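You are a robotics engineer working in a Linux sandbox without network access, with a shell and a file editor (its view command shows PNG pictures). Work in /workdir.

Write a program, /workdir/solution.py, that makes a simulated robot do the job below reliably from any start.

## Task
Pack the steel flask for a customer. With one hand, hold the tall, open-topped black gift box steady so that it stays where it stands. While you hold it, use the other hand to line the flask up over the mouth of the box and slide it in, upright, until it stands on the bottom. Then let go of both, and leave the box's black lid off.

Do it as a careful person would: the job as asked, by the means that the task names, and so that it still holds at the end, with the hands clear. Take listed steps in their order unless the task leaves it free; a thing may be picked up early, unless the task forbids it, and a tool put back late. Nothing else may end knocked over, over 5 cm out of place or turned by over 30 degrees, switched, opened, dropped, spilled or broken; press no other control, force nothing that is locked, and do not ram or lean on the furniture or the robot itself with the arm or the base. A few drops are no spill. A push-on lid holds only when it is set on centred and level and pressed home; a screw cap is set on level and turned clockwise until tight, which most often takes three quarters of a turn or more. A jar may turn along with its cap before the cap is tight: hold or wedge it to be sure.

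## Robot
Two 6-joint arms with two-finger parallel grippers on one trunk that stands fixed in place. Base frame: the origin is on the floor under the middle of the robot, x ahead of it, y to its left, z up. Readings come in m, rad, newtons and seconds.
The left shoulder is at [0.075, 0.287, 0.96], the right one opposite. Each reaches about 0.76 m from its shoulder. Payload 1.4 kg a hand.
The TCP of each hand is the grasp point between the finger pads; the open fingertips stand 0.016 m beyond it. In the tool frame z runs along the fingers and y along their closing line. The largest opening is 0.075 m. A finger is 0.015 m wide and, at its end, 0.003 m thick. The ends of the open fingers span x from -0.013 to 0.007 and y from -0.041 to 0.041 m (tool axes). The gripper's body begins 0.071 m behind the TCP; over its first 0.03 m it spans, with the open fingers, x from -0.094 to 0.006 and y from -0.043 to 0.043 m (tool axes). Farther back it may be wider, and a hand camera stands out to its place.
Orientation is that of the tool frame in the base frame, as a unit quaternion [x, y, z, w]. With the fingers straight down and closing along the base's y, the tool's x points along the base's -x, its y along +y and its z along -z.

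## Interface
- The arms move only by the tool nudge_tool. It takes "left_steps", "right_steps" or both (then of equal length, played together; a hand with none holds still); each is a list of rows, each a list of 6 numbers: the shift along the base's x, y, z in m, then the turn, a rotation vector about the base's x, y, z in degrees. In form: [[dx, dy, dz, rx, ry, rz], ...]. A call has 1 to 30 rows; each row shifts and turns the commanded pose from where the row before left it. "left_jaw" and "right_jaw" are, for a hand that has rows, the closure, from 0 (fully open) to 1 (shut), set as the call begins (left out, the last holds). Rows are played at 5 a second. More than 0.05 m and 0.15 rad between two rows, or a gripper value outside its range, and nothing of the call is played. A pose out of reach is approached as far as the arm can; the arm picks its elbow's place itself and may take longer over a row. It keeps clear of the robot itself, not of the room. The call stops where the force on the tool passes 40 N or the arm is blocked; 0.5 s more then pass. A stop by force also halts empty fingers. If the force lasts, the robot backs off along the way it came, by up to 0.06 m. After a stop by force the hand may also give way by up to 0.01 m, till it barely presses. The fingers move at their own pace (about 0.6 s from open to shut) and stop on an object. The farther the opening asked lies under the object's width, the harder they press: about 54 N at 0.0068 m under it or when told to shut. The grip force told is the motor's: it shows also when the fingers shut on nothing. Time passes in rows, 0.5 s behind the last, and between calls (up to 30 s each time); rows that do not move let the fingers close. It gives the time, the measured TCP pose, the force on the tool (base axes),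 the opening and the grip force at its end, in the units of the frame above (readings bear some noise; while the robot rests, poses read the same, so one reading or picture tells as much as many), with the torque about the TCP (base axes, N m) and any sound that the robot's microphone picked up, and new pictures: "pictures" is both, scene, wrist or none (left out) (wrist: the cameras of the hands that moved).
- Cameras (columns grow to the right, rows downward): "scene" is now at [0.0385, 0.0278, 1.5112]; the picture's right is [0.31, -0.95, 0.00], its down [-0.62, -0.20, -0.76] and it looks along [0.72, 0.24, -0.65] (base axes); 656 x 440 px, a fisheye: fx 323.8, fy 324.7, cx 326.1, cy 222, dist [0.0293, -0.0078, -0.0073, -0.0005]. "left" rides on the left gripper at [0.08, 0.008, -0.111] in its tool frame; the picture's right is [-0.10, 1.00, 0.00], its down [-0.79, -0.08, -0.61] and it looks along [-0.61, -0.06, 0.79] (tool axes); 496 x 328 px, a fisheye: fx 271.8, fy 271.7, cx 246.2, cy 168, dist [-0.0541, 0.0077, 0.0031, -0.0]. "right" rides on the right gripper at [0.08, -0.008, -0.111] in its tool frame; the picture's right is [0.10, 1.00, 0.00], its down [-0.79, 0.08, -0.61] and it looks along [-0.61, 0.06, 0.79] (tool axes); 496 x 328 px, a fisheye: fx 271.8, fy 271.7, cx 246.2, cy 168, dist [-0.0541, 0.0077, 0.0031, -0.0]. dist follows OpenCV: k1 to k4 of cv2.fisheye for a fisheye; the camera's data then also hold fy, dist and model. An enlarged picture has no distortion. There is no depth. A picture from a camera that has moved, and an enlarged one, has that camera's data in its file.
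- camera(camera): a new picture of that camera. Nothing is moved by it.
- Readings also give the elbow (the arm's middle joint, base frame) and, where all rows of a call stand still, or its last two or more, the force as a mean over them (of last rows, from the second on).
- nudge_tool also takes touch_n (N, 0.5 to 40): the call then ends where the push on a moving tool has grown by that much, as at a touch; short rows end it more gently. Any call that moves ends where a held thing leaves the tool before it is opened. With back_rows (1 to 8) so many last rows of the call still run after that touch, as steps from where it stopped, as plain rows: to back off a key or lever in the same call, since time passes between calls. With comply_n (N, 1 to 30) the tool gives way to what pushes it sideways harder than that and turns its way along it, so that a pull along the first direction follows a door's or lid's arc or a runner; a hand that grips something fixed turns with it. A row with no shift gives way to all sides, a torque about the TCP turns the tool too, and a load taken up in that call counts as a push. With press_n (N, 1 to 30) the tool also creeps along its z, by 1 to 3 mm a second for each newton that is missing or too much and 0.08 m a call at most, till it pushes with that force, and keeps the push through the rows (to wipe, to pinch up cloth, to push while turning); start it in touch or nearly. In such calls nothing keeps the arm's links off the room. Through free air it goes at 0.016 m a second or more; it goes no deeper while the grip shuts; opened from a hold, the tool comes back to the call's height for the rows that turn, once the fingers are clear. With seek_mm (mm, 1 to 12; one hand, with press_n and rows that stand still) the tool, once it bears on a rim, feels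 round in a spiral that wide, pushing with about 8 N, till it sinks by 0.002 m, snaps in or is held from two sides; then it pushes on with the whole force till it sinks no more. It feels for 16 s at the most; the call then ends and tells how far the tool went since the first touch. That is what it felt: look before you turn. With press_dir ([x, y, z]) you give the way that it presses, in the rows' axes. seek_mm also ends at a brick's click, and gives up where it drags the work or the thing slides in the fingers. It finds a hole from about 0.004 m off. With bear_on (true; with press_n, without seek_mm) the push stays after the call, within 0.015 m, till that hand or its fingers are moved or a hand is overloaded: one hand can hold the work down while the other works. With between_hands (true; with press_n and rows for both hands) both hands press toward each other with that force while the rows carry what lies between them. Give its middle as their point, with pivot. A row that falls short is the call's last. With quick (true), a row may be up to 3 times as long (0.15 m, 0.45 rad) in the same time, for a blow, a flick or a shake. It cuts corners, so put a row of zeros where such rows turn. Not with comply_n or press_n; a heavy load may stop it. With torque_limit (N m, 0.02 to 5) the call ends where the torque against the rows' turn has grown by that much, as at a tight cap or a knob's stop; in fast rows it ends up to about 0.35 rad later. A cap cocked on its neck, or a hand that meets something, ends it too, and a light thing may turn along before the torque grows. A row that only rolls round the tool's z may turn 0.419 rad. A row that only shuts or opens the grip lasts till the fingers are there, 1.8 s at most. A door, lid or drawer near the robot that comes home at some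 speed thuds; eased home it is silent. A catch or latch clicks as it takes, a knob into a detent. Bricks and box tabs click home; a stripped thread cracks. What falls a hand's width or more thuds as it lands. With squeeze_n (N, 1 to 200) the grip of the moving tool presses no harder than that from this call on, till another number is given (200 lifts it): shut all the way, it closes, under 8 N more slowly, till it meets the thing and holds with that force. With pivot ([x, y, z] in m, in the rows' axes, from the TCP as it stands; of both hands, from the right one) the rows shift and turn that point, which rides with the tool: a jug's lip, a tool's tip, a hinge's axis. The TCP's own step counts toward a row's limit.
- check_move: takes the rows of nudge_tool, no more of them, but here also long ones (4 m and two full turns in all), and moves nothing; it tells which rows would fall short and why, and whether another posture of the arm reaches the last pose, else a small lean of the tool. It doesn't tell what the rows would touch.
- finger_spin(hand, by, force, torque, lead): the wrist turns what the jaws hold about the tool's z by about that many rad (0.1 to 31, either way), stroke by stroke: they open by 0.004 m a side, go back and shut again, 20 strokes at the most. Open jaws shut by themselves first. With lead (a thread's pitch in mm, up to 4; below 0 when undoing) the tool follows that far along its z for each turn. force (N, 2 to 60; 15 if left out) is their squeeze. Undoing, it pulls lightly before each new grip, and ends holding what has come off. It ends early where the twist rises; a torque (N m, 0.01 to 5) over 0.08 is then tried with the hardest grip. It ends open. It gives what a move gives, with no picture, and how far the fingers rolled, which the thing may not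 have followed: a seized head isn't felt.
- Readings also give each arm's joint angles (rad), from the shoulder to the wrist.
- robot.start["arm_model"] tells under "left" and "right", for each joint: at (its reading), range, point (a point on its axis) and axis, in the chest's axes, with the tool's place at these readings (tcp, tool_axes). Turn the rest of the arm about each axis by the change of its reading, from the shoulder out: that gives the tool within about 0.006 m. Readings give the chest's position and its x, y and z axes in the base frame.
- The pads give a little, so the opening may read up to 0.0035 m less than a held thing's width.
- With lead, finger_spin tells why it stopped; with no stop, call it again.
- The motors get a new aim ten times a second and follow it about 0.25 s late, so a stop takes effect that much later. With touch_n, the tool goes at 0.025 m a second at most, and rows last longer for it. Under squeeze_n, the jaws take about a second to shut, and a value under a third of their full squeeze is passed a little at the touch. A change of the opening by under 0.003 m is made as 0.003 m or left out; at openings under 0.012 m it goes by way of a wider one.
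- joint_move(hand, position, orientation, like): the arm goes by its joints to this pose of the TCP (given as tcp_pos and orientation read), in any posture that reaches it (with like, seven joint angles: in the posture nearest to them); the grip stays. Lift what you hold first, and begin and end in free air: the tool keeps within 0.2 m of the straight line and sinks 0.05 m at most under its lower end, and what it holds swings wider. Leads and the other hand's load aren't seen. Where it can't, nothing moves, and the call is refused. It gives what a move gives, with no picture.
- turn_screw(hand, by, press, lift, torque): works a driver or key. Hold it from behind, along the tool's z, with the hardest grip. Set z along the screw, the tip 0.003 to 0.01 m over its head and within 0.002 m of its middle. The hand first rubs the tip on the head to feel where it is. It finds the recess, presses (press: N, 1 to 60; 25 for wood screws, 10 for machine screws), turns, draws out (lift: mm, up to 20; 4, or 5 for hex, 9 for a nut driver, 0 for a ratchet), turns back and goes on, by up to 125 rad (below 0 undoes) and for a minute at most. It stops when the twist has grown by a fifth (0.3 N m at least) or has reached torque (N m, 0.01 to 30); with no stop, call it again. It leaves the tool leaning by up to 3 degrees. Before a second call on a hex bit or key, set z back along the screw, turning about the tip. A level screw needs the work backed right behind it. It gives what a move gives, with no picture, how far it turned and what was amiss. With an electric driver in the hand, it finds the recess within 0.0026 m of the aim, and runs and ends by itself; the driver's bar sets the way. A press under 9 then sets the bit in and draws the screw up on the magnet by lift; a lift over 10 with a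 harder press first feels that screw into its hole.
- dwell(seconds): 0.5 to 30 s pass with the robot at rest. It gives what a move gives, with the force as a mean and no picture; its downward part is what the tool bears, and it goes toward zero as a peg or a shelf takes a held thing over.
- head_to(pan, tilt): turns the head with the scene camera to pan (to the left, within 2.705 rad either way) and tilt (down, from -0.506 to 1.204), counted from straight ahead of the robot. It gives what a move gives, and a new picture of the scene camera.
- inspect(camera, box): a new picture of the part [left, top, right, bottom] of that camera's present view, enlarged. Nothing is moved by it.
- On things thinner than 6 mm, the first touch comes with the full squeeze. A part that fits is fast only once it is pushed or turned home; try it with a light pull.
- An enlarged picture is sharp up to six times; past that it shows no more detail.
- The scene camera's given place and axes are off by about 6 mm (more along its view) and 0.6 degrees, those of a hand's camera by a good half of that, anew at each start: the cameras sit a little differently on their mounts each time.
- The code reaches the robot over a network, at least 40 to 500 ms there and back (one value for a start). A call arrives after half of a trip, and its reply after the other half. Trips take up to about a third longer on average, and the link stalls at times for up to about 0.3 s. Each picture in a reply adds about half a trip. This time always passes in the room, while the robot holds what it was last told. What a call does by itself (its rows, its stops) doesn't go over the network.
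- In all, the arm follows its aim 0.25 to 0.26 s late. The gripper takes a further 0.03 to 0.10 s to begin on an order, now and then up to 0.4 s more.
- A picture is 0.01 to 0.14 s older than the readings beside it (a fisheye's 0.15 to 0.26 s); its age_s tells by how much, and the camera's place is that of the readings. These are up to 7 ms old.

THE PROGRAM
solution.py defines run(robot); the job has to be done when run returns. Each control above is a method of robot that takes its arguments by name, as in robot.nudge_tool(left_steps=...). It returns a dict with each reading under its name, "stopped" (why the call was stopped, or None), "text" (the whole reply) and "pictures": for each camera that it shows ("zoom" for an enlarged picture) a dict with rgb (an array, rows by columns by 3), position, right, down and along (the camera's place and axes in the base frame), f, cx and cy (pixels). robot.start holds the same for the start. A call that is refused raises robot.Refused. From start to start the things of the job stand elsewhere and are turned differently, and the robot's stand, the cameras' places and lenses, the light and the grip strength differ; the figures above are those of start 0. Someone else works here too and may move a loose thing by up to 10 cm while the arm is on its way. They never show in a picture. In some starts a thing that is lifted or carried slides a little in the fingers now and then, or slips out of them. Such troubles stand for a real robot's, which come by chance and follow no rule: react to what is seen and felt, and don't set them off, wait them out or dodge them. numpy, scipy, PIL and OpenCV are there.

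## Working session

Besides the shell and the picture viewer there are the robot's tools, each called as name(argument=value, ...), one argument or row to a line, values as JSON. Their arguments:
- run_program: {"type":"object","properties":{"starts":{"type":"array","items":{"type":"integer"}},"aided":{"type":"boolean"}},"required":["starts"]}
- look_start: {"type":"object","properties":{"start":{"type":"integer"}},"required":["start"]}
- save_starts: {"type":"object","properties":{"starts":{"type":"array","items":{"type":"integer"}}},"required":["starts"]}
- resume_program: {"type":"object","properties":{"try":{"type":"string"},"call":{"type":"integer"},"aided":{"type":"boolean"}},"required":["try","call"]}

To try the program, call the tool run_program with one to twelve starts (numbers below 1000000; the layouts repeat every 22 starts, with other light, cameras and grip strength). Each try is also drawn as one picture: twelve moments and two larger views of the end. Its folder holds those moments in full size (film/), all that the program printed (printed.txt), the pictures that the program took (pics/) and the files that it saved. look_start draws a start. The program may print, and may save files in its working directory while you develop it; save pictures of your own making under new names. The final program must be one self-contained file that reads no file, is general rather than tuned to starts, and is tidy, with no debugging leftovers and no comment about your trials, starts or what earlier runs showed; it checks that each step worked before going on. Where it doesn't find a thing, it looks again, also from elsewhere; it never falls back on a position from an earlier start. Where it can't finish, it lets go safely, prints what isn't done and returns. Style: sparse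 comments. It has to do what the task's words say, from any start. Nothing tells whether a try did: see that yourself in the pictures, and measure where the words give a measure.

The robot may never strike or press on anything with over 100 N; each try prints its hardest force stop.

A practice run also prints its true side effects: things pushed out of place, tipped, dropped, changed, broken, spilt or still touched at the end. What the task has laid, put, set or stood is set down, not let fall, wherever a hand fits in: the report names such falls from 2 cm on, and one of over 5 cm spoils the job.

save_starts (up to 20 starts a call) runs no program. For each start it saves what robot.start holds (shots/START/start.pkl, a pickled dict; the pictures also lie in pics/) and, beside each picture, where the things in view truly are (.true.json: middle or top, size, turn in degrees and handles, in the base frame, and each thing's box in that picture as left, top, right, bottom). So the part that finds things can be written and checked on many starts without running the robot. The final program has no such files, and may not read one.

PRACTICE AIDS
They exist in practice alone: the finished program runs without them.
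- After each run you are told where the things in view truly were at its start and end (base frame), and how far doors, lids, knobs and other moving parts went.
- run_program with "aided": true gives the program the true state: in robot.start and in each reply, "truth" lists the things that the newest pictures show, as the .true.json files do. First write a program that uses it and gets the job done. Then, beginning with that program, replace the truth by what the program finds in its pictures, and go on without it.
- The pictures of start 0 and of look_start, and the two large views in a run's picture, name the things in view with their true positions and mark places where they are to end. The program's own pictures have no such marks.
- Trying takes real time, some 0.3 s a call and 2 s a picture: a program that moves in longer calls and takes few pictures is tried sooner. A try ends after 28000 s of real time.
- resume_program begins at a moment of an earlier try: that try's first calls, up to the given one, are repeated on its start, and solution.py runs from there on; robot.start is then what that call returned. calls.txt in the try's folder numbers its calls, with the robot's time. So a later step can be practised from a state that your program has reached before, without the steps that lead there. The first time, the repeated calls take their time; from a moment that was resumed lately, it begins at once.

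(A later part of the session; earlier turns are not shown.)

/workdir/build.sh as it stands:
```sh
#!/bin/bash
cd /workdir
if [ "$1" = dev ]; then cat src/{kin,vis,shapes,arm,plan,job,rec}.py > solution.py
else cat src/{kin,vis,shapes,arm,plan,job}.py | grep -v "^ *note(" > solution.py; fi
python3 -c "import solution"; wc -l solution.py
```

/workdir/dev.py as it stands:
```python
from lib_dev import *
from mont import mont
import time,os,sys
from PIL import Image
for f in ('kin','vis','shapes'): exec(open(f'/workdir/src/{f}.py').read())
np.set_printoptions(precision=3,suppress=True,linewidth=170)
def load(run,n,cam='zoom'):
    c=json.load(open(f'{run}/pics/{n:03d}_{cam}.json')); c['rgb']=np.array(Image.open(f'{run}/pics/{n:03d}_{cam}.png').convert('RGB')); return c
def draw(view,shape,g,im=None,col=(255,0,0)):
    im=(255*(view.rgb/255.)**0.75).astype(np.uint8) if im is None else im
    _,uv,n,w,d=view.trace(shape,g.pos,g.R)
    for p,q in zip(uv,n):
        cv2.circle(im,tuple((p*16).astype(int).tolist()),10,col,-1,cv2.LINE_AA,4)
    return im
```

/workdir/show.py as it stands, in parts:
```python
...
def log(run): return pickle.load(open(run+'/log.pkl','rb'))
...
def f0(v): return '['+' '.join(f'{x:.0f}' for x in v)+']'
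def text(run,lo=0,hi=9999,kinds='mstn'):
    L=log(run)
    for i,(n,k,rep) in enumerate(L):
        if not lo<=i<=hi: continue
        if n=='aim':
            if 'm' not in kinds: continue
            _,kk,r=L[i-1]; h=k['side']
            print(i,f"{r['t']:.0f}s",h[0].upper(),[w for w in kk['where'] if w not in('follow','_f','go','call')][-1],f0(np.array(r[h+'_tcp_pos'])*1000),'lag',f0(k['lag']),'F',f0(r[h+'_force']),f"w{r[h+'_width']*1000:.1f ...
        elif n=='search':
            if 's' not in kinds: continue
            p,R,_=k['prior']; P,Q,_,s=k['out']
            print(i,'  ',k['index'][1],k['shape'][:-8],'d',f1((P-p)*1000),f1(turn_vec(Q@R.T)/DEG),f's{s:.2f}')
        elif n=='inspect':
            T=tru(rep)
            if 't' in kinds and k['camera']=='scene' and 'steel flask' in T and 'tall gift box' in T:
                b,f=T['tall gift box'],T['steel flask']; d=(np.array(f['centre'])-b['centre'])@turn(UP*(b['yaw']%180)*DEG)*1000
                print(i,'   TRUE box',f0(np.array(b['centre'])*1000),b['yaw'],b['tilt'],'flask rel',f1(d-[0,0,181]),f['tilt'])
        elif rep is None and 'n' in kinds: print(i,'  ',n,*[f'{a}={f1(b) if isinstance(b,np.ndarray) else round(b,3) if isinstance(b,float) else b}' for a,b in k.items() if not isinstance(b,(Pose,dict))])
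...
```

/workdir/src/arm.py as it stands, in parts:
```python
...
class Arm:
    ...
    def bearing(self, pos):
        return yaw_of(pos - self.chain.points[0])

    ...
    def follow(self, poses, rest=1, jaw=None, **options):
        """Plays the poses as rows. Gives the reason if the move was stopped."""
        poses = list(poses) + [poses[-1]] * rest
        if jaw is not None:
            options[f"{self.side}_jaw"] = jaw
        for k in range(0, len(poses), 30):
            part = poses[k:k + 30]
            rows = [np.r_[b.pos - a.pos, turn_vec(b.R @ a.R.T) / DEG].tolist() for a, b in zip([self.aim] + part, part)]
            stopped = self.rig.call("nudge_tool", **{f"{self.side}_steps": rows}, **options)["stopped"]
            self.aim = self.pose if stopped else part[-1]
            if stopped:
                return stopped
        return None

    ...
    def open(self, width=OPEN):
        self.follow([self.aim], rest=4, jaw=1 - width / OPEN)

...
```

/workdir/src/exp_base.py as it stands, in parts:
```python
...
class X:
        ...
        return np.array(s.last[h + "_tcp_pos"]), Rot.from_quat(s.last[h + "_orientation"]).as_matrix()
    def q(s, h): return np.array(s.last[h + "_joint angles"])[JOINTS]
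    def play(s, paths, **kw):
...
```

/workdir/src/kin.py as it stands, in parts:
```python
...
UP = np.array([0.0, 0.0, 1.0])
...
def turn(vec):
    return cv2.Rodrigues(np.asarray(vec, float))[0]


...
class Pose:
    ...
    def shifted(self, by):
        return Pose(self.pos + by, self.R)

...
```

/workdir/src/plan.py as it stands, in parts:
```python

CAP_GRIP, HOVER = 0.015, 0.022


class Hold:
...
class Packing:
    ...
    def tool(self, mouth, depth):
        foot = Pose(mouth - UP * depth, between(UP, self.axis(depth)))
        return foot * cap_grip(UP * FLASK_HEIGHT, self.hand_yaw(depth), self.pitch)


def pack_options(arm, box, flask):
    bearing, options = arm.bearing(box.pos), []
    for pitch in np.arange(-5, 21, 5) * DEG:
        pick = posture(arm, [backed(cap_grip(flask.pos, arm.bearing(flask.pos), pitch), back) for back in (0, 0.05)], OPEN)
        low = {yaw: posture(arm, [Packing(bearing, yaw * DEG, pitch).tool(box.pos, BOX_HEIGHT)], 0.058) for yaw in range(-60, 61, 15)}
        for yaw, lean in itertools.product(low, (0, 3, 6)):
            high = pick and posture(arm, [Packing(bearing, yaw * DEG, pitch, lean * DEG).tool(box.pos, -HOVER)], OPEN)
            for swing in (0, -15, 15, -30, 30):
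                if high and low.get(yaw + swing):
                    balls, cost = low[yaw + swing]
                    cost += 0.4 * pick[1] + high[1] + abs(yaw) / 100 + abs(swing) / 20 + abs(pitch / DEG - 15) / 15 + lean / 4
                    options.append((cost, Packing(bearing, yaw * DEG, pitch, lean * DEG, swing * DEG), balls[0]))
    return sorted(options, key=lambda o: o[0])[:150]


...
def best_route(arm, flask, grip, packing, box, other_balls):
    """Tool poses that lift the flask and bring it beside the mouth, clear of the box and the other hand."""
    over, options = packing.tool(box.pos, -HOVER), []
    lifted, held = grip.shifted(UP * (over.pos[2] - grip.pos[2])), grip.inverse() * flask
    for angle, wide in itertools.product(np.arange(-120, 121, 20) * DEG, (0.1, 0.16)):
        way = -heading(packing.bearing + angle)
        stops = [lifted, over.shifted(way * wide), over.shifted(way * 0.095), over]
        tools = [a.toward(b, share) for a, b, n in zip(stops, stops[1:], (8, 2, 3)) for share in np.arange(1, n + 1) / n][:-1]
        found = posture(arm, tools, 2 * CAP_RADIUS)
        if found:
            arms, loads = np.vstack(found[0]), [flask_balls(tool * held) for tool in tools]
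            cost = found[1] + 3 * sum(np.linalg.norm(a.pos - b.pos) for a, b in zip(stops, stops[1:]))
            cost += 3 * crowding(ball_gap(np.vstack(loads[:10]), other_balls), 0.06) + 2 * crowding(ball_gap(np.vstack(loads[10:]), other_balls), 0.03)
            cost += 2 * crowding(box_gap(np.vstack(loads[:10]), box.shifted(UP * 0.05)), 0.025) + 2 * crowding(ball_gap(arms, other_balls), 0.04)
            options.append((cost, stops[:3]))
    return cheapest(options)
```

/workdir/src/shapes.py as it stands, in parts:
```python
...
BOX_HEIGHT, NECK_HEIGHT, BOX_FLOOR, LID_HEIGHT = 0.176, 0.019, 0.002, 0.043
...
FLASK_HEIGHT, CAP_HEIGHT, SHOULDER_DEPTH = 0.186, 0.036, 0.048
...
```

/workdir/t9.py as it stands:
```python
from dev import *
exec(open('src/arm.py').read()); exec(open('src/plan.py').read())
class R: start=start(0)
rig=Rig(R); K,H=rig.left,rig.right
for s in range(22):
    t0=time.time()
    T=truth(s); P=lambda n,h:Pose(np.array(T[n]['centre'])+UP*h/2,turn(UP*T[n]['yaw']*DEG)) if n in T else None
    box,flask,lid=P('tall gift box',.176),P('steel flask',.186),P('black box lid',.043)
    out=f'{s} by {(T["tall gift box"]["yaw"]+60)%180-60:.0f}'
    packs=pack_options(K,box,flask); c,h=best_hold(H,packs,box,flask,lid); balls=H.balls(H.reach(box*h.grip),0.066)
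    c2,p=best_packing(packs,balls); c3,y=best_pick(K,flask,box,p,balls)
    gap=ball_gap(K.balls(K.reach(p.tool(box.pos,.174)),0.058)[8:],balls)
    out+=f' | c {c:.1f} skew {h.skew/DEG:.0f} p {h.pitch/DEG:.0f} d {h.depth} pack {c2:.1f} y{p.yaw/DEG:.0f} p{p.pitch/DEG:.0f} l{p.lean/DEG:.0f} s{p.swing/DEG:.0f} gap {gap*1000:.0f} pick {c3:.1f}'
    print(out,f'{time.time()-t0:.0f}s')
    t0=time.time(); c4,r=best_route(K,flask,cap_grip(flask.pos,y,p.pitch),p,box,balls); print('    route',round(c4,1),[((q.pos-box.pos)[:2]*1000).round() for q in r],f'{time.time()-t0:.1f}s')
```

```bash
cd /workdir && cat > ed.py <<'E'
def sub(path,a,b):
    path='/workdir/src/'+path+'.py'
    s=open(path).read(); assert s.count(a)==1,(path,a,s.count(a)); open(path,'w').write(s.replace(a,b))
E
python3 - <<'E'
from ed import *
sub('plan','CAP_GRIP, HOVER = 0.015, 0.022\n','CAP_GRIP, HOVER = 0.015, 0.022\nDEEPEST = FLASK_HEIGHT - CAP_GRIP - 0.006\n')
sub('plan','.tool(box.pos, BOX_HEIGHT)], 0.058)','.tool(box.pos, DEEPEST)], 0.052)')
sub('plan','''        stops = [lifted, over.shifted(way * wide), over.shifted(way * 0.095), over]
''','''        places = [over.pos + way * wide, over.pos + way * 0.095]
        stops = [lifted, *(Pose(p, turn(UP * (arm.bearing(p) - packing.bearing - 0.3 * packing.yaw)) @ over.R) for p in places), over]
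''')
E
python3 t9.py | paste - - | cut -c1-200; ./build.sh dev
```

```text
0 by 81 | c 5.0 skew -9 p 16 d 0.03 pack 4.0 y0 p0 l6 s0 gap 51 pick 0.3 1s	    route 1.2 [array([-190.,  354.]), array([  4., 110.]), array([  3., 105.])] 0.3s
1 by 52 | c 0.2 skew 0 p 16 d 0.03 pack 0.2 y-15 p15 l0 s0 gap 29 pick 0.0 1s	    route 0.7 [array([-43., 191.]), array([-38.,  92.]), array([-36.,  88.])] 0.3s
2 by 70 | c 0.0 skew 0 p 16 d 0.03 pack 0.0 y0 p15 l0 s0 gap 58 pick 0.0 1s	    route 0.6 [array([-26., 162.]), array([39., 92.]), array([37., 88.])] 0.3s
3 by -18 | c 2.6 skew 9 p 8 d 0.03 pack 1.3 y-45 p15 l0 s-15 gap 32 pick 0.0 1s	    route 0.9 [array([-48., 249.]), array([48., 88.]), array([46., 83.])] 0.3s
4 by 41 | c 0.3 skew 0 p 16 d 0.03 pack 0.3 y-30 p15 l0 s0 gap 35 pick 0.0 1s	    route 0.8 [array([-198.,   99.]), array([-36.,  93.]), array([-34.,  89.])] 0.3s
5 by 70 | c 0.0 skew 0 p 16 d 0.03 pack 0.0 y0 p15 l0 s0 gap 44 pick 0.0 1s	    route 0.7 [array([  8., 196.]), array([45., 89.]), array([43., 85.])] 0.3s
6 by 80 | c 0.0 skew 0 p 16 d 0.03 pack 0.0 y0 p15 l0 s0 gap 54 pick 0.2 1s	    route 0.4 [array([-28., 101.]), array([14., 99.]), array([14., 94.])] 0.3s
7 by 2 | c 1.2 skew 0 p 8 d 0.03 pack 0.7 y-45 p15 l0 s0 gap 23 pick 0.0 1s	    route 0.5 [array([ 73., 104.]), array([47., 88.]), array([45., 84.])] 0.3s
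8 by -15 | c 2.0 skew 9 p 16 d 0.03 pack 0.9 y-60 p15 l0 s0 gap 27 pick 0.0 1s	    route 0.6 [array([  8., 188.]), array([46., 89.]), array([43., 85.])] 0.3s
9 by 60 | c 0.0 skew 0 p 16 d 0.03 pack 0.0 y0 p15 l0 s0 gap 48 pick 0.0 1s	    route 1.1 [array([ 30., 334.]), array([35., 94.]), array([34., 89.])] 0.3s
10 by -40 | c 5.2 skew 17 p 16 d 0.06 pack 1.1 y-60 p10 l0 s0 gap 23 pick 0.0 1s	    route 0.9 [array([ 16., 269.]), array([59., 81.]), array([56., 77.])] 0.3s
11 by 0 | c 0.9 skew 0 p 8 d 0.03 pack 0.5 y-45 p15 l0 s0 gap 25 pick 0.0 1s	    route 0.6 [array([117., 109.]), array([20., 98.]), array([19., 93.])] 0.3s
12 by -3 | c 3.8 skew 0 p 24 d 0.03 pack 3.7 y-15 p0 l0 s-30 gap 33 pick 0.0 2s	    route 1.4 [array([117., 432.]), array([49., 87.]), array([47., 83.])] 0.3s
13 by 64 | c 0.3 skew 0 p 16 d 0.03 pack 0.3 y0 p20 l0 s0 gap 39 pick 0.0 1s	    route 0.8 [array([-159.,  186.]), array([-76.,  64.]), array([-73.,  61.])] 0.3s
14 by 56 | c 0.0 skew 0 p 16 d 0.03 pack 0.0 y0 p15 l0 s0 gap 37 pick 0.0 1s	    route 0.8 [array([-35., 226.]), array([58., 81.]), array([55., 77.])] 0.3s
15 by -7 | c 0.5 skew 0 p 16 d 0.03 pack 0.5 y-45 p15 l0 s0 gap 31 pick 0.0 1s	    route 0.9 [array([ 94., 278.]), array([48., 88.]), array([45., 83.])] 0.3s
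16 by 51 | c 0.2 skew 0 p 16 d 0.03 pack 0.2 y0 p15 l0 s0 gap 37 pick 0.0 1s	    route 1.1 [array([-89., 319.]), array([-64.,  77.]), array([-61.,  73.])] 0.3s
17 by 45 | c 0.2 skew 0 p 16 d 0.03 pack 0.2 y-15 p15 l0 s0 gap 34 pick 0.0 1s	    route 0.7 [array([ 62., 208.]), array([75., 66.]), array([71., 63.])] 0.3s
18 by 12 | c 0.7 skew 0 p 24 d 0.03 pack 0.5 y-45 p15 l0 s0 gap 41 pick 0.0 1s	    route 1.0 [array([144., 262.]), array([10., 99.]), array([10., 94.])] 0.3s
19 by -11 | c 0.9 skew 0 p 16 d 0.03 pack 0.9 y-60 p10 l0 s0 gap 37 pick 0.0 1s	    route 0.9 [array([166., 207.]), array([66., 75.]), array([63., 71.])] 0.3s
20 by 56 | c 0.0 skew 0 p 16 d 0.03 pack 0.0 y0 p15 l0 s0 gap 45 pick 0.0 1s	    route 1.2 [array([ 29., 352.]), array([38., 92.]), array([36., 88.])] 0.3s
21 by 43 | c 0.3 skew 0 p 16 d 0.03 pack 0.3 y-30 p15 l0 s0 gap 33 pick 0.0 1s	    route 0.8 [array([-97., 233.]), array([-42.,  91.]), array([-40.,  86.])] 0.3s
1149 solution.py
```

run_program(
  starts=[3,10,12,1,2,4],
  aided=true,
)

```text
start 3: the program ran to its end; ended at 140 s after 91 calls; force stops 0; side effects: none; picture: runs/008_start3/film.png
truly, at the start (base frame, m): tall gift box middle [0.5, -0.054, 0.883], turned -18.0 degrees; steel flask middle [0.452, 0.195, 0.888], turned 144.0 degrees; tall gift box inside top [0.5, -0.054, 0.797], turned -18.0 degrees; souvenir stamp middle [0.684, 0.172, 0.834], turned -77.0 degrees
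truly, at the end (base frame, m): tall gift box middle [0.5, -0.053, 0.883], turned -17.0 degrees; steel flask middle [0.504, -0.051, 0.89], turned 75.0 degrees; glass pen middle [0.508, 0.583, 0.824], turned -87.0 degrees; pen box middle [0.508, 0.583, 0.812], turned -87.0 degrees; pen box lid middle [0.508, 0.583, 0.805], turned -87.0 degrees; glass pen middle [0.509, 0.629, 0.824], turned -87.0 degrees; pen box middle [0.507, 0.629, 0.812], turned -87.0 degrees; ink bottle cap middle [0.694, 0.618, 0.941], turned -77.0 degrees; pen box lid middle [0.507, 0.629, 0.805], turned -87.0 degrees; nib guard middle [0.582, 0.633, 0.826], turned -87.0 degrees; glass pen middle [0.505, 0.674, 0.824], turned -87.0 degrees; price card middle [0.683, 0.712, 0.996], turned -90.0 degrees; ink bottle cap middle [0.681, 0.679, 0.941], turned -59.0 degrees; ink bottle middle [0.694, 0.618, 0.911], turned -77.0 degrees; pen box middle [0.507, 0.674, 0.812], turned -87.0 degrees; card holder middle [0.685, 0.712, 0.987], turned -90.0 degrees
truly, parts that move: ink pad lid turns from 0 (shut) to 120 (open) degrees: -0 at the start, -0 to -0 on the way, -0 at the end; parcel scale tare button slides from 0 (shut) to 2 (open) mm: -0 at the start, -0 to -0 on the way, -0 at the end; printer power switch slides from 0 (shut) to 10 (open) mm: 0 at the start, 0 to 0 on the way, 0 at the end; bath start key slides from 0 (shut) to 3 (open) mm: -0 at the start, -0 to -0 on the way, -0 at the end; bath timer dial turns from 0 (shut) to 180 (open) degrees: 0 at the start, 0 to 0 on the way, 0 at the end; print key slides from 0 (shut) to 3 (open) mm: -0 at the start, -0 to -0 on the way, -0 at the end

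start 10: the program ran to its end; ended at 119 s after 64 calls; force stops 0; side effects: none; picture: runs/008_start10/film.png
truly, at the start (base frame, m): tall gift box middle [0.405, -0.056, 0.893], turned -40.0 degrees; steel flask middle [0.421, 0.213, 0.898], turned 69.0 degrees; black box lid middle [0.555, -0.271, 0.827], turned -88.0 degrees; ink pad lid middle [0.659, -0.042, 0.82], turned to -0.0 degrees (shut 0.0, open 120.0); souvenir stamp middle [0.652, 0.068, 0.844], turned -78.0 degrees; pen box middle [0.484, 0.482, 0.822], turned -88.0 degrees; writing board middle [0.658, 0.188, 0.806], turned -92.0 degrees; ink pad middle [0.662, -0.042, 0.811], turned -88.0 degrees; glass pen middle [0.484, 0.482, 0.834], turned -88.0 degrees; pen box lid middle [0.484, 0.482, 0.816], turned -88.0 degrees; writing board middle [0.657, 0.333, 0.806], turned -85.0 degrees; pen box middle [0.484, 0.528, 0.822], turned -88.0 degrees
truly, at the end (base frame, m): tall gift box middle [0.442, -0.062, 0.893], turned -62.0 degrees; steel flask middle [0.447, 0.328, 0.83], turned -17.0 degrees; glass pen middle [0.484, 0.482, 0.834], turned -88.0 degrees; pen box middle [0.484, 0.482, 0.822], turned -88.0 degrees; glass pen middle [0.486, 0.528, 0.834], turned -88.0 degrees; ink bottle cap middle [0.67, 0.514, 0.951], turned -78.0 degrees; price card middle [0.662, 0.607, 1.007], turned -91.0 degrees; pen box lid middle [0.484, 0.482, 0.816], turned -88.0 degrees; pen box middle [0.484, 0.528, 0.822], turned -88.0 degrees; card holder middle [0.664, 0.607, 0.997], turned -91.0 degrees; ink bottle cap middle [0.659, 0.574, 0.951], turned -60.0 degrees; glass pen middle [0.483, 0.573, 0.834], turned -88.0 degrees; pen box lid middle [0.484, 0.528, 0.816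], turned -88.0 degrees; nib guard middle [0.559, 0.531, 0.837], turned -88.0 degrees; pen box middle [0.485, 0.573, 0.822], turned -88.0 degrees; price card middle [0.601, 0.597, 0.89], turned -88.0 degrees
truly, parts that move: ink pad lid turns from 0 (shut) to 120 (open) degrees: -0 at the start, -0 to -0 on the way, -0 at the end; parcel scale tare button slides from 0 (shut) to 2 (open) mm: -0 at the start, -0 to -0 on the way, -0 at the end
Starting over: the fingers missed the box
Starting over: a thing isn't where it was
Starting over: the flask isn't in sight
Starting over: the box isn't in sight

start 12: the program ran to its end; ended at 112 s after 89 calls; force stops 0; side effects: none; picture: runs/008_start12/film.png
truly, at the start (base frame, m): tall gift box middle [0.411, -0.296, 0.881], turned 177.0 degrees; steel flask middle [0.528, 0.136, 0.886], turned -83.0 degrees; tall gift box inside top [0.411, -0.296, 0.794], turned 177.0 degrees; black box lid middle [0.539, -0.341, 0.814], turned -95.0 degrees
truly, at the end (base frame, m): tall gift box middle [0.411, -0.293, 0.881], turned 178.0 degrees; steel flask middle [0.425, -0.291, 0.888], turned -156.0 degrees; black box lid middle [0.539, -0.341, 0.814], turned -95.0 degrees; glass pen middle [0.562, 0.416, 0.822], turned -95.0 degrees; glass pen middle [0.57, 0.46, 0.822], turned -95.0 degrees; pen box middle [0.562, 0.416, 0.81], turned -95.0 degrees; parcel scale tare button middle [0.603, -0.517, 0.812], slid to -0.0 (shut 0.0, open 0.002); pen box middle [0.568, 0.461, 0.81], turned -95.0 degrees; glass pen middle [0.573, 0.505, 0.822], turned -95.0 degrees; pen box lid middle [0.562, 0.416, 0.803], turned -95.0 degrees; pen box lid middle [0.568, 0.461, 0.803], turned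 -95.0 degrees; pen box middle [0.575, 0.505, 0.81], turned -95.0 degrees; price card middle [0.754, 0.517, 0.994], turned -98.0 degrees; glass pen middle [0.571, 0.553, 0.822], turned -95.0 degrees; pen box lid middle [0.575, 0.505, 0.803], turned -95.0 degrees; pen box middle [0.573, 0.553, 0.81], turned -95.0 degrees
truly, parts that move: parcel scale tare button slides from 0 (shut) to 2 (open) mm: -0 at the start, -0 to -0 on the way, -0 at the end; ink pad lid turns from 0 (shut) to 120 (open) degrees: -0 at the start, -0 to -0 on the way, -0 at the end; print key slides from 0 (shut) to 3 (open) mm: -0 at the start, -0 to -0 on the way, -0 at the end

start 1: the program ran to its end; ended at 129 s after 91 calls; force stops 0; side effects: none; picture: runs/008_start1/film.png
truly, at the start (base frame, m): tall gift box middle [0.566, 0.037, 0.89], turned 52.0 degrees; steel flask middle [0.523, 0.228, 0.895], turned -114.0 degrees; tall gift box inside top [0.566, 0.037, 0.804], turned 52.0 degrees; black box lid middle [0.592, -0.159, 0.823], turned -84.0 degrees; souvenir stamp middle [0.667, 0.185, 0.841], turned -74.0 degrees; writing board middle [0.664, 0.306, 0.803], turned -88.0 degrees; ink pad lid middle [0.68, 0.076, 0.817], turned to -0.0 degrees (shut 0.0, open 120.0)
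truly, at the end (base frame, m): tall gift box middle [0.563, 0.039, 0.89], turned 52.0 degrees; steel flask middle [0.562, 0.04, 0.897], turned -140.0 degrees; glass pen middle [0.471, 0.588, 0.831], turned -84.0 degrees; pen box middle [0.471, 0.588, 0.819], turned -84.0 degrees; pen box lid middle [0.471, 0.588, 0.812], turned -84.0 degrees; ink bottle cap middle [0.655, 0.631, 0.948], turned -74.0 degrees; glass pen middle [0.47, 0.633, 0.831], turned -84.0 degrees; pen box middle [0.468, 0.633, 0.819], turned -84.0 degrees; pen box lid middle [0.468, 0.633, 0.812], turned -84.0 degrees; nib guard middle [0.543, 0.641, 0.833], turned -84.0 degrees; ink bottle middle [0.655, 0.631, 0.918], turned -74.0 degrees; ink bottle cap middle [0.639, 0.691, 0.948], turned -56.0 degrees; price card middle [0.64, 0.724, 1.003], turned -87.0 degrees; glass pen middle [0.464, 0.678, 0.831], turned -84.0 degrees; card holder middle [0.642, 0.724, 0.994], turned -87.0 degrees; pen box middle [0.466, 0.678, 0.819], turned -84.0 degrees
truly, parts that move: ink pad lid turns from 0 (shut) to 120 (open) degrees: -0 at the start, -0 to -0 on the way, -0 at the end; parcel scale tare button slides from 0 (shut) to 2 (open) mm: -0 at the start, -0 to -0 on the way, -0 at the end; printer power switch slides from 0 (shut) to 10 (open) mm: 0 at the start, 0 to 0 on the way, 0 at the end; bath start key slides from 0 (shut) to 3 (open) mm: -0 at the start, -0 to -0 on the way, -0 at the end; print key slides from 0 (shut) to 3 (open) mm: -0 at the start, -0 to -0 on the way, -0 at the end; bath timer dial turns from 0 (shut) to 180 (open) degrees: 0 at the start, 0 to 0 on the way, 0 at the end; printer lid turns from 0 (shut) to 105 (open) degrees: -0 at the start, -0 to -0 on the way,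 -0 at the end; bath lid turns from 0 (shut) to 105 (open) degrees: -0 at the start, -0 to -0 on the way, -0 at the end

start 2: the program ran to its end; ended at 423 s after 473 calls; force stops 0; side effects: tall box is still touched; flask is still touched; picture: runs/008_start2/film.png
truly, at the start (base frame, m): tall gift box middle [0.408, -0.16, 0.886], turned 70.0 degrees; steel flask middle [0.382, 0.002, 0.891], turned -180.0 degrees; tall gift box inside top [0.408, -0.16, 0.8], turned 70.0 degrees; black box lid middle [0.503, -0.231, 0.82], turned -90.0 degrees; souvenir stamp middle [0.613, 0.104, 0.837], turned -80.0 degrees; ink pad lid middle [0.615, -0.006, 0.813], turned to -0.0 degrees (shut 0.0, open 120.0); parcel scale middle [0.668, -0.346, 0.807], turned -90.0 degrees; ink pad middle [0.618, -0.006, 0.804], turned -90.0 degrees; coin middle [0.703, -0.091, 0.799], turned -90.0 degrees
truly, at the end (base frame, m): tall gift box middle [0.412, -0.155, 0.889], turned 71.0 degrees; steel flask middle [0.413, -0.144, 0.957], turned 165.0 degrees; tall gift box inside top [0.417, -0.153, 0.803], turned 71.0 degrees; black box lid middle [0.503, -0.231, 0.82], turned -90.0 degrees; ink pad lid middle [0.615, -0.006, 0.813], turned to -0.0 degrees (shut 0.0, open 120.0); ink pad middle [0.618, -0.006, 0.804], turned -90.0 degrees; parcel scale middle [0.668, -0.346, 0.807], turned -90.0 degrees; coin middle [0.703, -0.091, 0.799], turned -90.0 degrees; coin middle [0.715, -0.121, 0.799], turned -90.0 degrees; souvenir stamp middle [0.613, 0.104, 0.837], turned -80.0 degrees; printer power switch middle [0.821, -0.134, 0.891], slid to 0.0 (shut 0.0, open 0.01); print key middle [0.821, -0.203, 0.892], slid to -0.0 (shut 0.0, open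 0.003)
truly, parts that move: ink pad lid turns from 0 (shut) to 120 (open) degrees: -0 at the start, -0 to -0 on the way, -0 at the end; print key slides from 0 (shut) to 3 (open) mm: -0 at the start, -0 to -0 on the way, -0 at the end; printer power switch slides from 0 (shut) to 10 (open) mm: 0 at the start, 0 to 0 on the way, 0 at the end; bath start key slides from 0 (shut) to 3 (open) mm: -0 at the start, -0 to -0 on the way, -0 at the end; bath timer dial turns from 0 (shut) to 180 (open) degrees: 0 at the start, 0 to 0 on the way, 0 at the end; parcel scale tare button slides from 0 (shut) to 2 (open) mm: -0 at the start, -0 to -0 on the way, -0 at the end
Starting over: the flask won't enter the box
Not done: holding

start 4: the program ran to its end; ended at 106 s after 89 calls; force stops 0; side effects: none; picture: runs/008_start4/film.png
truly, at the start (base frame, m): tall gift box middle [0.586, 0.007, 0.88], turned -139.0 degrees; steel flask middle [0.388, 0.106, 0.885], turned 136.0 degrees; black box lid middle [0.596, -0.174, 0.813], turned -85.0 degrees; souvenir stamp middle [0.676, 0.17, 0.831], turned -75.0 degrees; ink pad lid middle [0.688, 0.06, 0.807], turned to -0.0 degrees (shut 0.0, open 120.0); ink pad middle [0.691, 0.06, 0.798], turned -85.0 degrees; writing board middle [0.676, 0.29, 0.793], turned -89.0 degrees
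truly, at the end (base frame, m): tall gift box middle [0.586, 0.006, 0.88], turned -140.0 degrees; steel flask middle [0.584, 0.005, 0.887], turned 115.0 degrees; glass pen middle [0.488, 0.576, 0.821], turned -85.0 degrees; pen box middle [0.488, 0.576, 0.809], turned -85.0 degrees; ink bottle cap middle [0.672, 0.616, 0.938], turned -75.0 degrees; pen box lid middle [0.488, 0.576, 0.802], turned -85.0 degrees; glass pen middle [0.488, 0.621, 0.821], turned -85.0 degrees; pen box middle [0.486, 0.621, 0.809], turned -85.0 degrees; pen box lid middle [0.486, 0.621, 0.802], turned -85.0 degrees; price card middle [0.659, 0.709, 0.994], turned -88.0 degrees; ink bottle cap middle [0.658, 0.676, 0.938], turned -57.0 degrees; nib guard middle [0.56, 0.627, 0.824], turned -85.0 degrees; ink bottle middle [0.672, 0.616, 0.908], turned -75.0 degrees; glass pen middle [0.483, 0.666, 0.821], turned -85.0 degrees; card holder middle [0.661, 0.709, 0.984], turned -88.0 degrees; pen box middle [0.485, 0.666, 0.809], turned -85.0 degrees
truly, parts that move: ink pad lid turns from 0 (shut) to 120 (open) degrees: -0 at the start, -0 to -0 on the way, -0 at the end; parcel scale tare button slides from 0 (shut) to 2 (open) mm: -0 at the start, -0 to -0 on the way, -0 at the end; printer power switch slides from 0 (shut) to 10 (open) mm: 0 at the start, 0 to 0 on the way, 0 at the end; bath start key slides from 0 (shut) to 3 (open) mm: -0 at the start, -0 to -0 on the way, -0 at the end; print key slides from 0 (shut) to 3 (open) mm: -0 at the start, -0 to -0 on the way, -0 at the end; bath timer dial turns from 0 (shut) to 180 (open) degrees: 0 at the start, 0 to 0 on the way, 0 at the end; printer lid turns from 0 (shut) to 105 (open) degrees: -0 at the start, -0 to -0 on the way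, -0 at the end; bath lid turns from 0 (shut) to 105 (open) degrees: -0 at the start, -0 to -0 on the way, -0 at the end
```

```bash
cd /workdir && cat >> show.py <<'E'
E
python3 - <<'E'
s=open('/workdir/show.py').read()
s=s.replace("""            if 't' in kinds and k['camera']=='scene'""","""            if 'T' in kinds: print(i,'   T',k['camera'],*[f"{a[-5:]} {f0(np.array(T[a]['centre'])*1000)} y{T[a]['yaw']:.0f} t{T[a]['tilt']}" for a in ('tall gift box','steel flask') if a in T])
            if 't' in kinds and k['camera']=='scene'""")
open('/workdir/show.py','w').write(s)
E
python3 show.py start10 msTn 10 | cut -c1-130
```

```text
12    T scene t box [405 -56 893] y-40 t0 flask [421 213 898] y69 t0
13    T scene t box [405 -56 893] y-40 t0 flask [421 213 898] y69 t0
14    T scene t box [405 -56 893] y-40 t0 flask [421 213 898] y69 t0
15    scene box d [-0.3 -0.2 1.0] [-0.1 0.4 -0.1] s0.85
16    T scene t box [405 -56 893] y-40 t0 flask [421 213 898] y69 t0
17    scene flask d [1.1 0.5 -1.7] [0.1 -0.3 -0.0] s0.48
18    hold skew=17.0 pitch=16.0 depth=0.06
20 29s R overlook [329 -21 1045] lag [1 -4 1] F [-1 -4 -2] w75.0 
21    T right t box [405 -56 893] y-40 t0 flask [421 213 898] y69 t0
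22    right box d [-5.9 1.9 4.1] [-1.0 0.1 -0.2] s0.85
24 32s R settle [326 -15 934] lag [-1 -1 2] F [2 -5 1] w75.0 
25    T right t box [405 -56 893] y-40 t0 flask [421 213 898] y69 t0
26    right box d [1.6 3.0 3.6] [-0.4 0.4 0.4] s0.55
28 34s R settle [345 -19 915] lag [-1 3 -5] F [-1 7 -1] w75.0 
30 35s R settle [345 -26 922] lag [-1 1 -4] F [-0 -2 -1] w75.0 
32 37s R settle [346 -25 923] lag [-1 -1 -3] F [-1 -2 -1] w75.0 
34 38s R settle [346 -23 926] lag [-0 -1 1] F [0 -3 -0] w75.0 
36 39s R settle [346 -21 924] lag [1 1 4] F [-1 -2 1] w75.0 
38 40s R settle [346 -22 922] lag [1 2 4] F [-1 1 2] w75.0 
39    T right t box [405 -56 893] y-40 t0 flask [421 213 898] y69 t0
40    right box d [1.2 -0.8 -0.7] [0.1 -0.1 -0.4] s0.57
42 43s R settle [378 -38 914] lag [-0 1 -3] F [-1 5 -1] w75.0 
44 44s R settle [378 -40 917] lag [-2 -2 -6] F [-0 4 -3] w75.0 
46 45s R settle [380 -36 921] lag [-2 -1 -6] F [-0 -2 -1] w75.0 
47    T right t box [413 -59 893] y-47 t0 flask [421 213 898] y69 t0
48    right box d [1.7 -1.9 -6.5] [0.2 1.1 -1.4] s0.44
50 53s R grip [382 -34 924] lag [0 2 -3] F [0 2 -1] w0.0 
51    trouble what=Trouble text=('the fingers missed the box',)
53 55s L open [392 433 1161] lag [-2 -2 1] F [-0 -2 0] w75.0 
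55 57s R open [382 -34 924] lag [0 2 -3] F [-0 2 -0] w74.9 
57 59s R withdraw [330 -15 926] lag [-1 -1 -1] F [2 -9 1] w74.9 
59 61s R withdraw [331 -13 1060] lag [-63 421 -100] F [1 -1 -2] w74.9 
61    T scene t box [442 -62 893] y-62 t0 flask [421 213 898] y69 t0
62    T scene t box [442 -62 893] y-62 t0 flask [421 213 898] y69 t0
63    T scene t box [442 -62 893] y-62 t0 flask [421 213 898] y69 t0
64    scene box d [-1.6 -0.0 2.4] [0.1 -0.0 0.3] s0.73
65    T scene t box [442 -62 893] y-62 t0 flask [421 213 898] y69 t0
66    scene flask d [-0.3 0.3 0.9] [0.0 0.1 -0.0] s0.20
67    T scene t box [442 -62 893] y-62 t0 flask [421 213 898] y69 t0
68    scene flask d [-3.0 -1.6 3.5] [-0.3 -0.3 0.0] s0.48
69    hold skew=-17.0 pitch=24.0 depth=0.085
71 76s R overlook [399 230 968] lag [-77 389 -76] F [-1 0 0] w74.9 
72    T right t box [442 -62 893] y-62 t0 flask [447 331 831] y-13 t90
73    right box d [0.0 0.0 0.0] [0.0 0.0 0.0] s0.00
74    trouble what=Trouble text=("a thing isn't where it was",)
76 79s L open [392 433 1161] lag [-2 -2 1] F [-1 -1 0] w75.0 
78 80s R open [399 229 962] lag [-77 388 -83] F [0 1 0] w74.9 
80 82s R withdraw [384 177 959] lag [-74 388 -85] F [7 11 2] w74.9 
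82 87s R withdraw [328 -22 1073] lag [-66 413 -87] F [0 -5 -2] w74.9 
84    T scene t box [442 -62 893] y-62 t0 flask [447 328 830] y-17 t91
85    T scene t box [442 -62 893] y-62 t0 flask [447 328 830] y-17 t91
86    T scene t box [442 -62 893] y-62 t0 flask [447 328 830] y-17 t91
87    scene box d [-1.1 0.0 1.9] [0.2 -0.0 0.4] s0.63
88    T scene t box [442 -62 893] y-62 t0 flask [447 328 830] y-17 t91
89    scene flask d [-0.3 -0.1 -4.5] [0.1 -0.0 -0.0] s0.22
90    T scene t box [442 -62 893] y-62 t0 flask [447 328 830] y-17 t91
91    scene flask d [-0.1 0.6 1.4] [0.0 0.0 0.0] s0.20
92    T scene t box [442 -62 893] y-62 t0 flask [447 328 830] y-17 t91
93    scene flask d [-1.6 -1.3 1.6] [0.2 0.3 -0.0] s0.20
94    trouble what=Trouble text=("the flask isn't in sight",)
96 100s L open [392 433 1161] lag [-2 -2 1] F [-0 -2 1] w75.0 
98 102s R open [328 -22 1073] lag [-66 413 -87] F [1 -6 -3] w74.9 
100 103s R withdraw [326 -19 1073] lag [-16 395 -87] F [0 3 1] w74.9 
102 104s R withdraw [377 -40 1074] lag [-16 395 -86] F [-0 4 2] w74.9 
104    T scene flask [447 328 830] y-17 t91
105    T scene t box [442 -62 893] y-62 t0 flask [447 328 830] y-17 t91
106    T scene flask [447 328 830] y-17 t91
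107    scene box d [-0.5 0.6 1.2] [-0.1 0.1 -0.0] s0.41
108    T scene t box [442 -62 893] y-62 t0 flask [447 328 830] y-17 t91
109    scene box d [-8.9 -3.4 -11.6] [0.0 0.3 -4.4] s0.32
110    T scene t box [442 -62 893] y-62 t0 flask [447 328 830] y-17 t91
111    scene box d [-0.1 0.7 -1.2] [-0.1 0.0 0.3] s0.34
112    trouble what=Trouble text=("the box isn't in sight",)
114 114s L open [392 433 1161] lag [-2 -2 1] F [-1 -2 1] w75.0 
116 116s R open [377 -40 1074] lag [-16 395 -86] F [1 4 1] w74.9 
118 117s R withdraw [326 -22 1075] lag [-17 392 -85] F [1 -6 -2] w74.9 
120 119s R withdraw [377 -39 1072] lag [-16 395 -88] F [1 5 2] w74.9 
```

```bash
cd /workdir && python3 show.py start2 mstn 66 185 | cut -c1-120
```

```text
67 56s L settle [368 18 930] lag [-2 -1 -81] F [-1 2 -1] w74.9 
69 57s L settle [369 19 930] lag [-1 -1 -80] F [-0 -0 -0] w74.9 
71 58s L settle [369 19 930] lag [0 -2 -80] F [2 -2 -0] w74.9 
73 59s L settle [368 19 930] lag [1 -2 -80] F [1 -3 -0] w74.9 
75    left flask d [-1.1 0.7 0.1] [-0.1 0.1 -0.0] s0.57
77 61s L settle [385 3 928] lag [-2 1 -82] F [-4 3 1] w74.9 
79 62s L settle [389 -1 929] lag [-2 1 -80] F [-4 2 0] w74.9 
81 63s L settle [388 -1 929] lag [-2 1 -80] F [-3 2 -1] w74.9 
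83 64s L settle [388 -1 929] lag [-3 0 -81] F [-4 2 1] w74.9 
85 66s L settle [388 -1 929] lag [-3 0 -81] F [-2 2 -1] w74.9 
87 67s L settle [389 0 929] lag [-2 1 -81] F [-3 2 -0] w74.9 
89    left flask d [0.4 -0.5 1.5] [-0.5 0.2 -0.0] s0.60
91 68s L settle [389 -1 930] lag [-2 0 -81] F [-1 1 0] w74.9 
93 70s L settle [389 -1 930] lag [-2 0 -81] F [-1 -0 1] w74.9 
95 70s L settle [389 -1 930] lag [-2 0 -81] F [-2 0 0] w74.9 
97 72s L settle [389 -1 930] lag [-2 0 -81] F [-1 1 -1] w74.9 
99 73s L settle [389 -1 930] lag [-2 -0 -81] F [-1 0 1] w74.9 
101 74s L settle [389 -1 930] lag [-2 0 -81] F [-2 1 -0] w74.9 
103 77s L grip [389 -1 930] lag [-2 -0 -81] F [-1 0 -0] w47.3 
105    left flask d [0.4 1.7 0.3] [-0.1 0.1 -0.0] s0.61
107 79s L carry [384 3 946] lag [-7 4 -100] F [-1 0 -5] w47.3 
109    left flask d [-0.5 -0.0 -0.2] [0.3 -0.1 -0.0] s0.58
110    held tcp=[0.2 -0.3 -55.8] top=[-47.5 -0.6 -29.2] axis=[-0.7 -29.7]
112 83s L carry [443 -66 1118] lag [-6 6 -91] F [1 0 -0] w47.3 
114    left flask d [-0.7 0.6 -0.5] [0.3 0.5 -0.0] s0.63
115    held tcp=[1.4 -1.1 -55.3] top=[-46.6 -0.6 -29.8] axis=[-0.6 -29.3]
116    TRUE box [406 -159 887] 70.0 1 flask rel [101.4 5.0 10.0] 3
117    scene box d [-1.3 0.4 -0.0] [-0.2 -0.4 -0.4] s0.74
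118    scene flask d [-2.4 5.1 -1.1] [-0.4 0.8 0.0] s0.70
119    scene flask d [-3.5 5.5 -0.4] [-0.5 0.6 0.0] s0.71
120    rel by=scene foot=[102.8 8.0 11.9] tilt=[-0.8 -4.1]
122 86s L carry [424 -133 1109] lag [11 35 -60] F [-3 5 -2] w47.3 
124    left flask d [-0.5 0.3 -0.1] [0.2 -0.1 -0.0] s0.52
125    held tcp=[1.8 -1.5 -55.1] top=[-46.2 -0.8 -30.1] axis=[-0.8 -29.2]
126    TRUE box [406 -159 887] 70.0 1 flask rel [35.4 2.2 2.0] 11
127    scene box d [-0.4 -0.1 -0.0] [-0.0 -0.1 -0.0] s0.83
128    scene flask d [-0.2 -1.4 0.8] [-0.4 0.2 0.1] s0.75
129    rel by=scene foot=[45.7 15.4 6.9] tilt=[-6.1 -9.8]
131    right box d [0.1 -0.2 0.1] [0.1 0.1 -0.1] s0.84
132    right flask d [-0.0 -0.0 -0.0] [-0.0 -0.0 -0.0] s0.48
133    rel by=side foot=[45.6 15.3 6.9] tilt=[-6.1 -9.8]
135 89s L line_up [422 -138 1109] lag [23 55 -45] F [-2 3 -0] w47.3 
137 90s L line_up [416 -147 1108] lag [28 52 -45] F [3 -2 5] w47.3 
139 92s L line_up [409 -150 1108] lag [28 50 -46] F [0 1 -0] w47.3 
141    left flask d [-0.1 -0.2 0.2] [0.0 -0.1 -0.0] s0.54
142    held tcp=[1.8 -1.4 -55.3] top=[-46.4 -1.1 -30.1] axis=[-0.9 -29.2]
143    TRUE box [406 -160 886] 70.0 1 flask rel [17.2 8.4 -0.0] 10
144    scene box d [-0.1 0.2 -0.1] [0.0 -0.1 0.1] s0.83
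145    scene flask d [-1.1 0.1 -0.4] [0.6 0.0 -0.0] s0.69
146    rel by=scene foot=[28.6 18.1 5.0] tilt=[-7.8 -7.1]
148    right box d [0.2 -0.2 -0.1] [0.1 0.2 -0.0] s0.84
149    right flask d [-0.6 0.5 0.3] [-0.0 -0.2 -0.0] s0.45
150    rel by=side foot=[28.9 18.2 5.3] tilt=[-7.8 -6.9]
152 94s L line_up [408 -151 1108] lag [27 51 -45] F [3 -3 5] w47.3 
154 95s L line_up [408 -151 1108] lag [26 51 -46] F [-0 -0 2] w47.3 
156 97s L line_up [408 -150 1108] lag [26 51 -45] F [4 -6 5] w47.3 
158    left flask d [0.0 0.1 -1.7] [0.2 0.1 0.0] s0.54
159    held tcp=[1.9 -1.4 -53.5] top=[-45.0 -1.0 -29.1] axis=[-0.9 -29.0]
160    TRUE box [406 -160 886] 70.0 1 flask rel [16.8 9.3 1.0] 10
161    scene box d [-0.1 0.0 -0.0] [-0.0 -0.0 0.0] s0.84
162    scene flask d [0.1 -0.7 0.8] [-0.2 0.1 0.0] s0.71
163    rel by=scene foot=[28.4 18.8 4.9] tilt=[-7.9 -7.1]
165    right box d [0.2 -0.3 -0.0] [0.1 0.2 -0.0] s0.84
166    right flask d [-0.9 0.6 0.6] [-0.0 -0.2 -0.0] s0.45
167    rel by=side foot=[28.7 19.1 5.5] tilt=[-8.0 -7.0]
169 99s L line_up [408 -150 1107] lag [24 51 -46] F [-5 6 -4] w47.3 
171 100s L line_up [408 -150 1107] lag [23 51 -46] F [-3 5 -3] w47.3 
173 102s L line_up [408 -151 1107] lag [22 51 -46] F [-4 6 -3] w47.3 
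175    left flask d [0.2 -0.3 1.5] [0.1 0.1 0.0] s0.56
176    held tcp=[1.8 -1.4 -55.1] top=[-46.4 -1.0 -29.8] axis=[-0.9 -28.9]
177    TRUE box [406 -160 886] 70.0 1 flask rel [16.8 9.3 1.0] 11
178    scene box d [0.0 -0.0 -0.0] [0.0 -0.0 -0.0] s0.85
179    scene flask d [0.3 -0.3 -0.4] [-0.0 0.0 0.0] s0.72
180    rel by=scene foot=[28.3 19.6 6.2] tilt=[-8.0 -7.5]
182    right box d [0.2 -0.2 -0.1] [0.1 0.2 -0.0] s0.84
183    right flask d [-0.3 0.4 -0.2] [-0.1 -0.2 -0.0] s0.46
184    rel by=side foot=[28.7 19.2 5.9] tilt=[-8.0 -7.2]
```

```bash
cd /workdir && python3 show.py start2 mstn 40 66 | cut -c1-120; python3 - <<'E'
from show import *
for run,idx in (('runs/008_start10',(56,58,70)),('runs/008_start2',range(46,62))):
    L=log(run)
    for i in idx:
        n,k,r=L[i]
        if n=='nudge_tool':
            h='left' if 'left_steps' in k else 'right'
            print(i,len(k[h+'_steps']),r[h+'_joint angles'],r['stopped'],'|',r['text'][:420].replace('\n',' / '))
print(L[i-1][2].keys() if L[i-1][2] else L[i][2].keys())
E
```

```text
40    right box d [-2.6 2.1 1.1] [-0.3 -0.8 -0.2] s0.84
41    TRUE box [406 -159 887] 70.0 1 flask rel [143.1 77.6 -177.0] 0
42    scene box d [-1.3 0.5 -0.8] [-0.2 -0.5 -0.1] s0.64
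43    packing route=0.589 bearing=-52.677 yaw=0.0 pitch=15.0 lean=0.0 swing=0.0
45 43s L overlook [333 50 968] lag [-0 1 -78] F [-2 3 -1] w74.9 
47    left flask d [3.9 -5.6 -3.7] [-1.6 -0.8 -0.0] s0.53
49 46s L settle [337 43 948] lag [0 1 -82] F [3 -2 0] w74.9 
51 47s L settle [337 43 949] lag [-0 0 -81] F [2 -2 0] w74.9 
53 49s L settle [338 44 949] lag [1 1 -81] F [2 -2 1] w74.9 
55 50s L settle [338 44 949] lag [1 1 -81] F [2 -1 -0] w74.9 
57 51s L settle [336 44 948] lag [0 1 -82] F [1 -1 -0] w74.9 
59 52s L settle [336 44 948] lag [-0 1 -82] F [1 -1 -0] w74.9 
61    left flask d [8.1 -3.6 -2.2] [-0.6 0.8 -0.0] s0.61
63 54s L settle [365 20 928] lag [-3 1 -83] F [-3 1 -1] w74.9 
65 55s L settle [368 18 930] lag [-3 0 -81] F [-3 2 -0] w74.9 
56 4 [1.196, 0.501, 0.0, 1.726, 1.023, 2.85, 1.67] None | t: 58.7 / left_tcp_pos: [0.3924, 0.4328, 1.161] / left_orientation: [-0.15, 0.763, 0.119, 0.617] / left_force: [-0.9, -1.8, 0.4] / left_ft_torque: [-0.07, 0.03, 0.04] / left_width: 0.075 / left_grasp_force: 0.0 / left_joint angles: [-0.379, -0.522, 0.0, 2.07, 0.232, 1.574, 0.003] / left_elbow: [-0.0439, 0.2589, 1.1891] / right_tcp_pos: [0.3299, -0.015, 0.9264] / right_orientation: [0.157, 0.786, -0.125, 0.584] / right_force: [1.8, -9.4, 0
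58 25 [1.196, 0.422, 0.0, 1.3, 1.527, 2.85, 1.667] None | t: 60.8 / left_tcp_pos: [0.3924, 0.4328, 1.161] / left_orientation: [-0.15, 0.763, 0.119, 0.617] / left_force: [-0.7, -1.3, 1.4] / left_ft_torque: [-0.05, 0.07, 0.0] / left_width: 0.075 / left_grasp_force: 0.1 / left_joint angles: [-0.379, -0.522, 0.0, 2.07, 0.232, 1.574, 0.003] / left_elbow: [-0.0439, 0.2589, 1.1891] / right_tcp_pos: [0.3308, -0.0134, 1.0596] / right_orientation: [0.155, 0.786, -0.126, 0.584] / right_force: [0.8, -1.1, -
70 20 [1.016, 1.114, 0.0, 0.319, 0.929, 1.613, -0.054] None | t: 76.2 / left_tcp_pos: [0.3924, 0.4328, 1.161] / left_orientation: [-0.15, 0.763, 0.119, 0.617] / left_force: [-0.6, -2.2, 1.9] / left_ft_torque: [0.01, 0.1, 0.05] / left_width: 0.075 / left_grasp_force: 0.0 / left_joint angles: [-0.379, -0.522, 0.0, 2.07, 0.232, 1.574, 0.003] / left_elbow: [-0.0439, 0.2589, 1.1891] / right_tcp_pos: [0.3993, 0.2297, 0.9684] / right_orientation: [-0.465, 0.799, 0.159, 0.346] / right_force: [-0.8, 0.5, 0.3
48 10 [0.74, -0.206, 0.0, 2.473, -0.169, 1.555, 0.005] None | t: 46.2 / left_tcp_pos: [0.3373, 0.0432, 0.9483] / left_orientation: [0.315, 0.808, -0.188, 0.462] / left_force: [3.0, -2.4, 0.5] / left_ft_torque: [0.0, 0.04, 0.07] / left_width: 0.0749 / left_grasp_force: 0.1 / left_joint angles: [0.74, -0.206, 0.0, 2.473, -0.169, 1.555, 0.005] / left_elbow: [0.0351, 0.3231, 1.2179] / right_tcp_pos: [0.3971, -0.184, 0.9417] / right_orientation: [-0.48, 0.644, 0.327, 0.498] / right_force: [1.3, -0.6, -0.
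50 2 [0.742, -0.208, 0.0, 2.475, -0.173, 1.557, 0.01] None | t: 47.3 / left_tcp_pos: [0.3368, 0.0429, 0.9486] / left_orientation: [0.313, 0.808, -0.189, 0.462] / left_force: [1.8, -1.6, 0.5] / left_ft_torque: [0.02, 0.01, -0.08] / left_width: 0.0749 / left_grasp_force: 0.0 / left_joint angles: [0.742, -0.208, 0.0, 2.475, -0.173, 1.557, 0.01] / left_elbow: [0.0351, 0.3231, 1.2179] / right_tcp_pos: [0.3971, -0.184, 0.9417] / right_orientation: [-0.48, 0.644, 0.327, 0.498] / right_force: [2.0, -2.3, 0
52 2 [0.744, -0.208, 0.0, 2.477, -0.173, 1.574, 0.016] None | t: 48.6 / left_tcp_pos: [0.3381, 0.0441, 0.9489] / left_orientation: [0.308, 0.809, -0.184, 0.465] / left_force: [2.1, -2.1, 1.4] / left_ft_torque: [0.1, 0.0, 0.0] / left_width: 0.0749 / left_grasp_force: 0.1 / left_joint angles: [0.744, -0.208, 0.0, 2.477, -0.173, 1.574, 0.016] / left_elbow: [0.0339, 0.323, 1.218] / right_tcp_pos: [0.3971, -0.184, 0.9417] / right_orientation: [-0.48, 0.644, 0.327, 0.498] / right_force: [2.2, -0.6, 0.0] / r
54 2 [0.745, -0.208, 0.0, 2.477, -0.175, 1.574, 0.016] None | t: 49.7 / left_tcp_pos: [0.3378, 0.0436, 0.9491] / left_orientation: [0.308, 0.809, -0.184, 0.465] / left_force: [2.2, -1.4, -0.1] / left_ft_torque: [0.08, -0.02, 0.0] / left_width: 0.0749 / left_grasp_force: 0.1 / left_joint angles: [0.745, -0.208, 0.0, 2.477, -0.175, 1.574, 0.016] / left_elbow: [0.035, 0.3229, 1.2181] / right_tcp_pos: [0.3971, -0.184, 0.9417] / right_orientation: [-0.48, 0.644, 0.327, 0.498] / right_force: [2.3, -0.9, 0
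56 2 [0.745, -0.211, 0.0, 2.482, -0.175, 1.567, 0.016] None | t: 50.8 / left_tcp_pos: [0.336, 0.0436, 0.9477] / left_orientation: [0.309, 0.809, -0.187, 0.463] / left_force: [1.4, -1.2, -0.2] / left_ft_torque: [0.05, 0.0, 0.03] / left_width: 0.0749 / left_grasp_force: 0.1 / left_joint angles: [0.745, -0.211, 0.0, 2.482, -0.175, 1.567, 0.016] / left_elbow: [0.0339, 0.3238, 1.218] / right_tcp_pos: [0.3971, -0.184, 0.9417] / right_orientation: [-0.48, 0.644, 0.327, 0.498] / right_force: [1.2, -1.4, 0.0
58 2 [0.742, -0.211, 0.0, 2.482, -0.175, 1.566, 0.016] None | t: 51.9 / left_tcp_pos: [0.3364, 0.0441, 0.9477] / left_orientation: [0.309, 0.809, -0.187, 0.463] / left_force: [1.2, -1.0, -0.3] / left_ft_torque: [0.06, 0.0, 0.01] / left_width: 0.0749 / left_grasp_force: 0.2 / left_joint angles: [0.742, -0.211, 0.0, 2.482, -0.175, 1.566, 0.016] / left_elbow: [0.0339, 0.3238, 1.218] / right_tcp_pos: [0.3971, -0.184, 0.9417] / right_orientation: [-0.48, 0.644, 0.327, 0.498] / right_force: [1.3, -1.2, 0.
dict_keys(['stopped', 'text', '2.34 times; it has an f, cx and cy of its own', 'truth', 'pictures'])
```

```bash
cd /workdir && python3 show.py start10 p 420 26 40 48
```

```text
(no output)
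```

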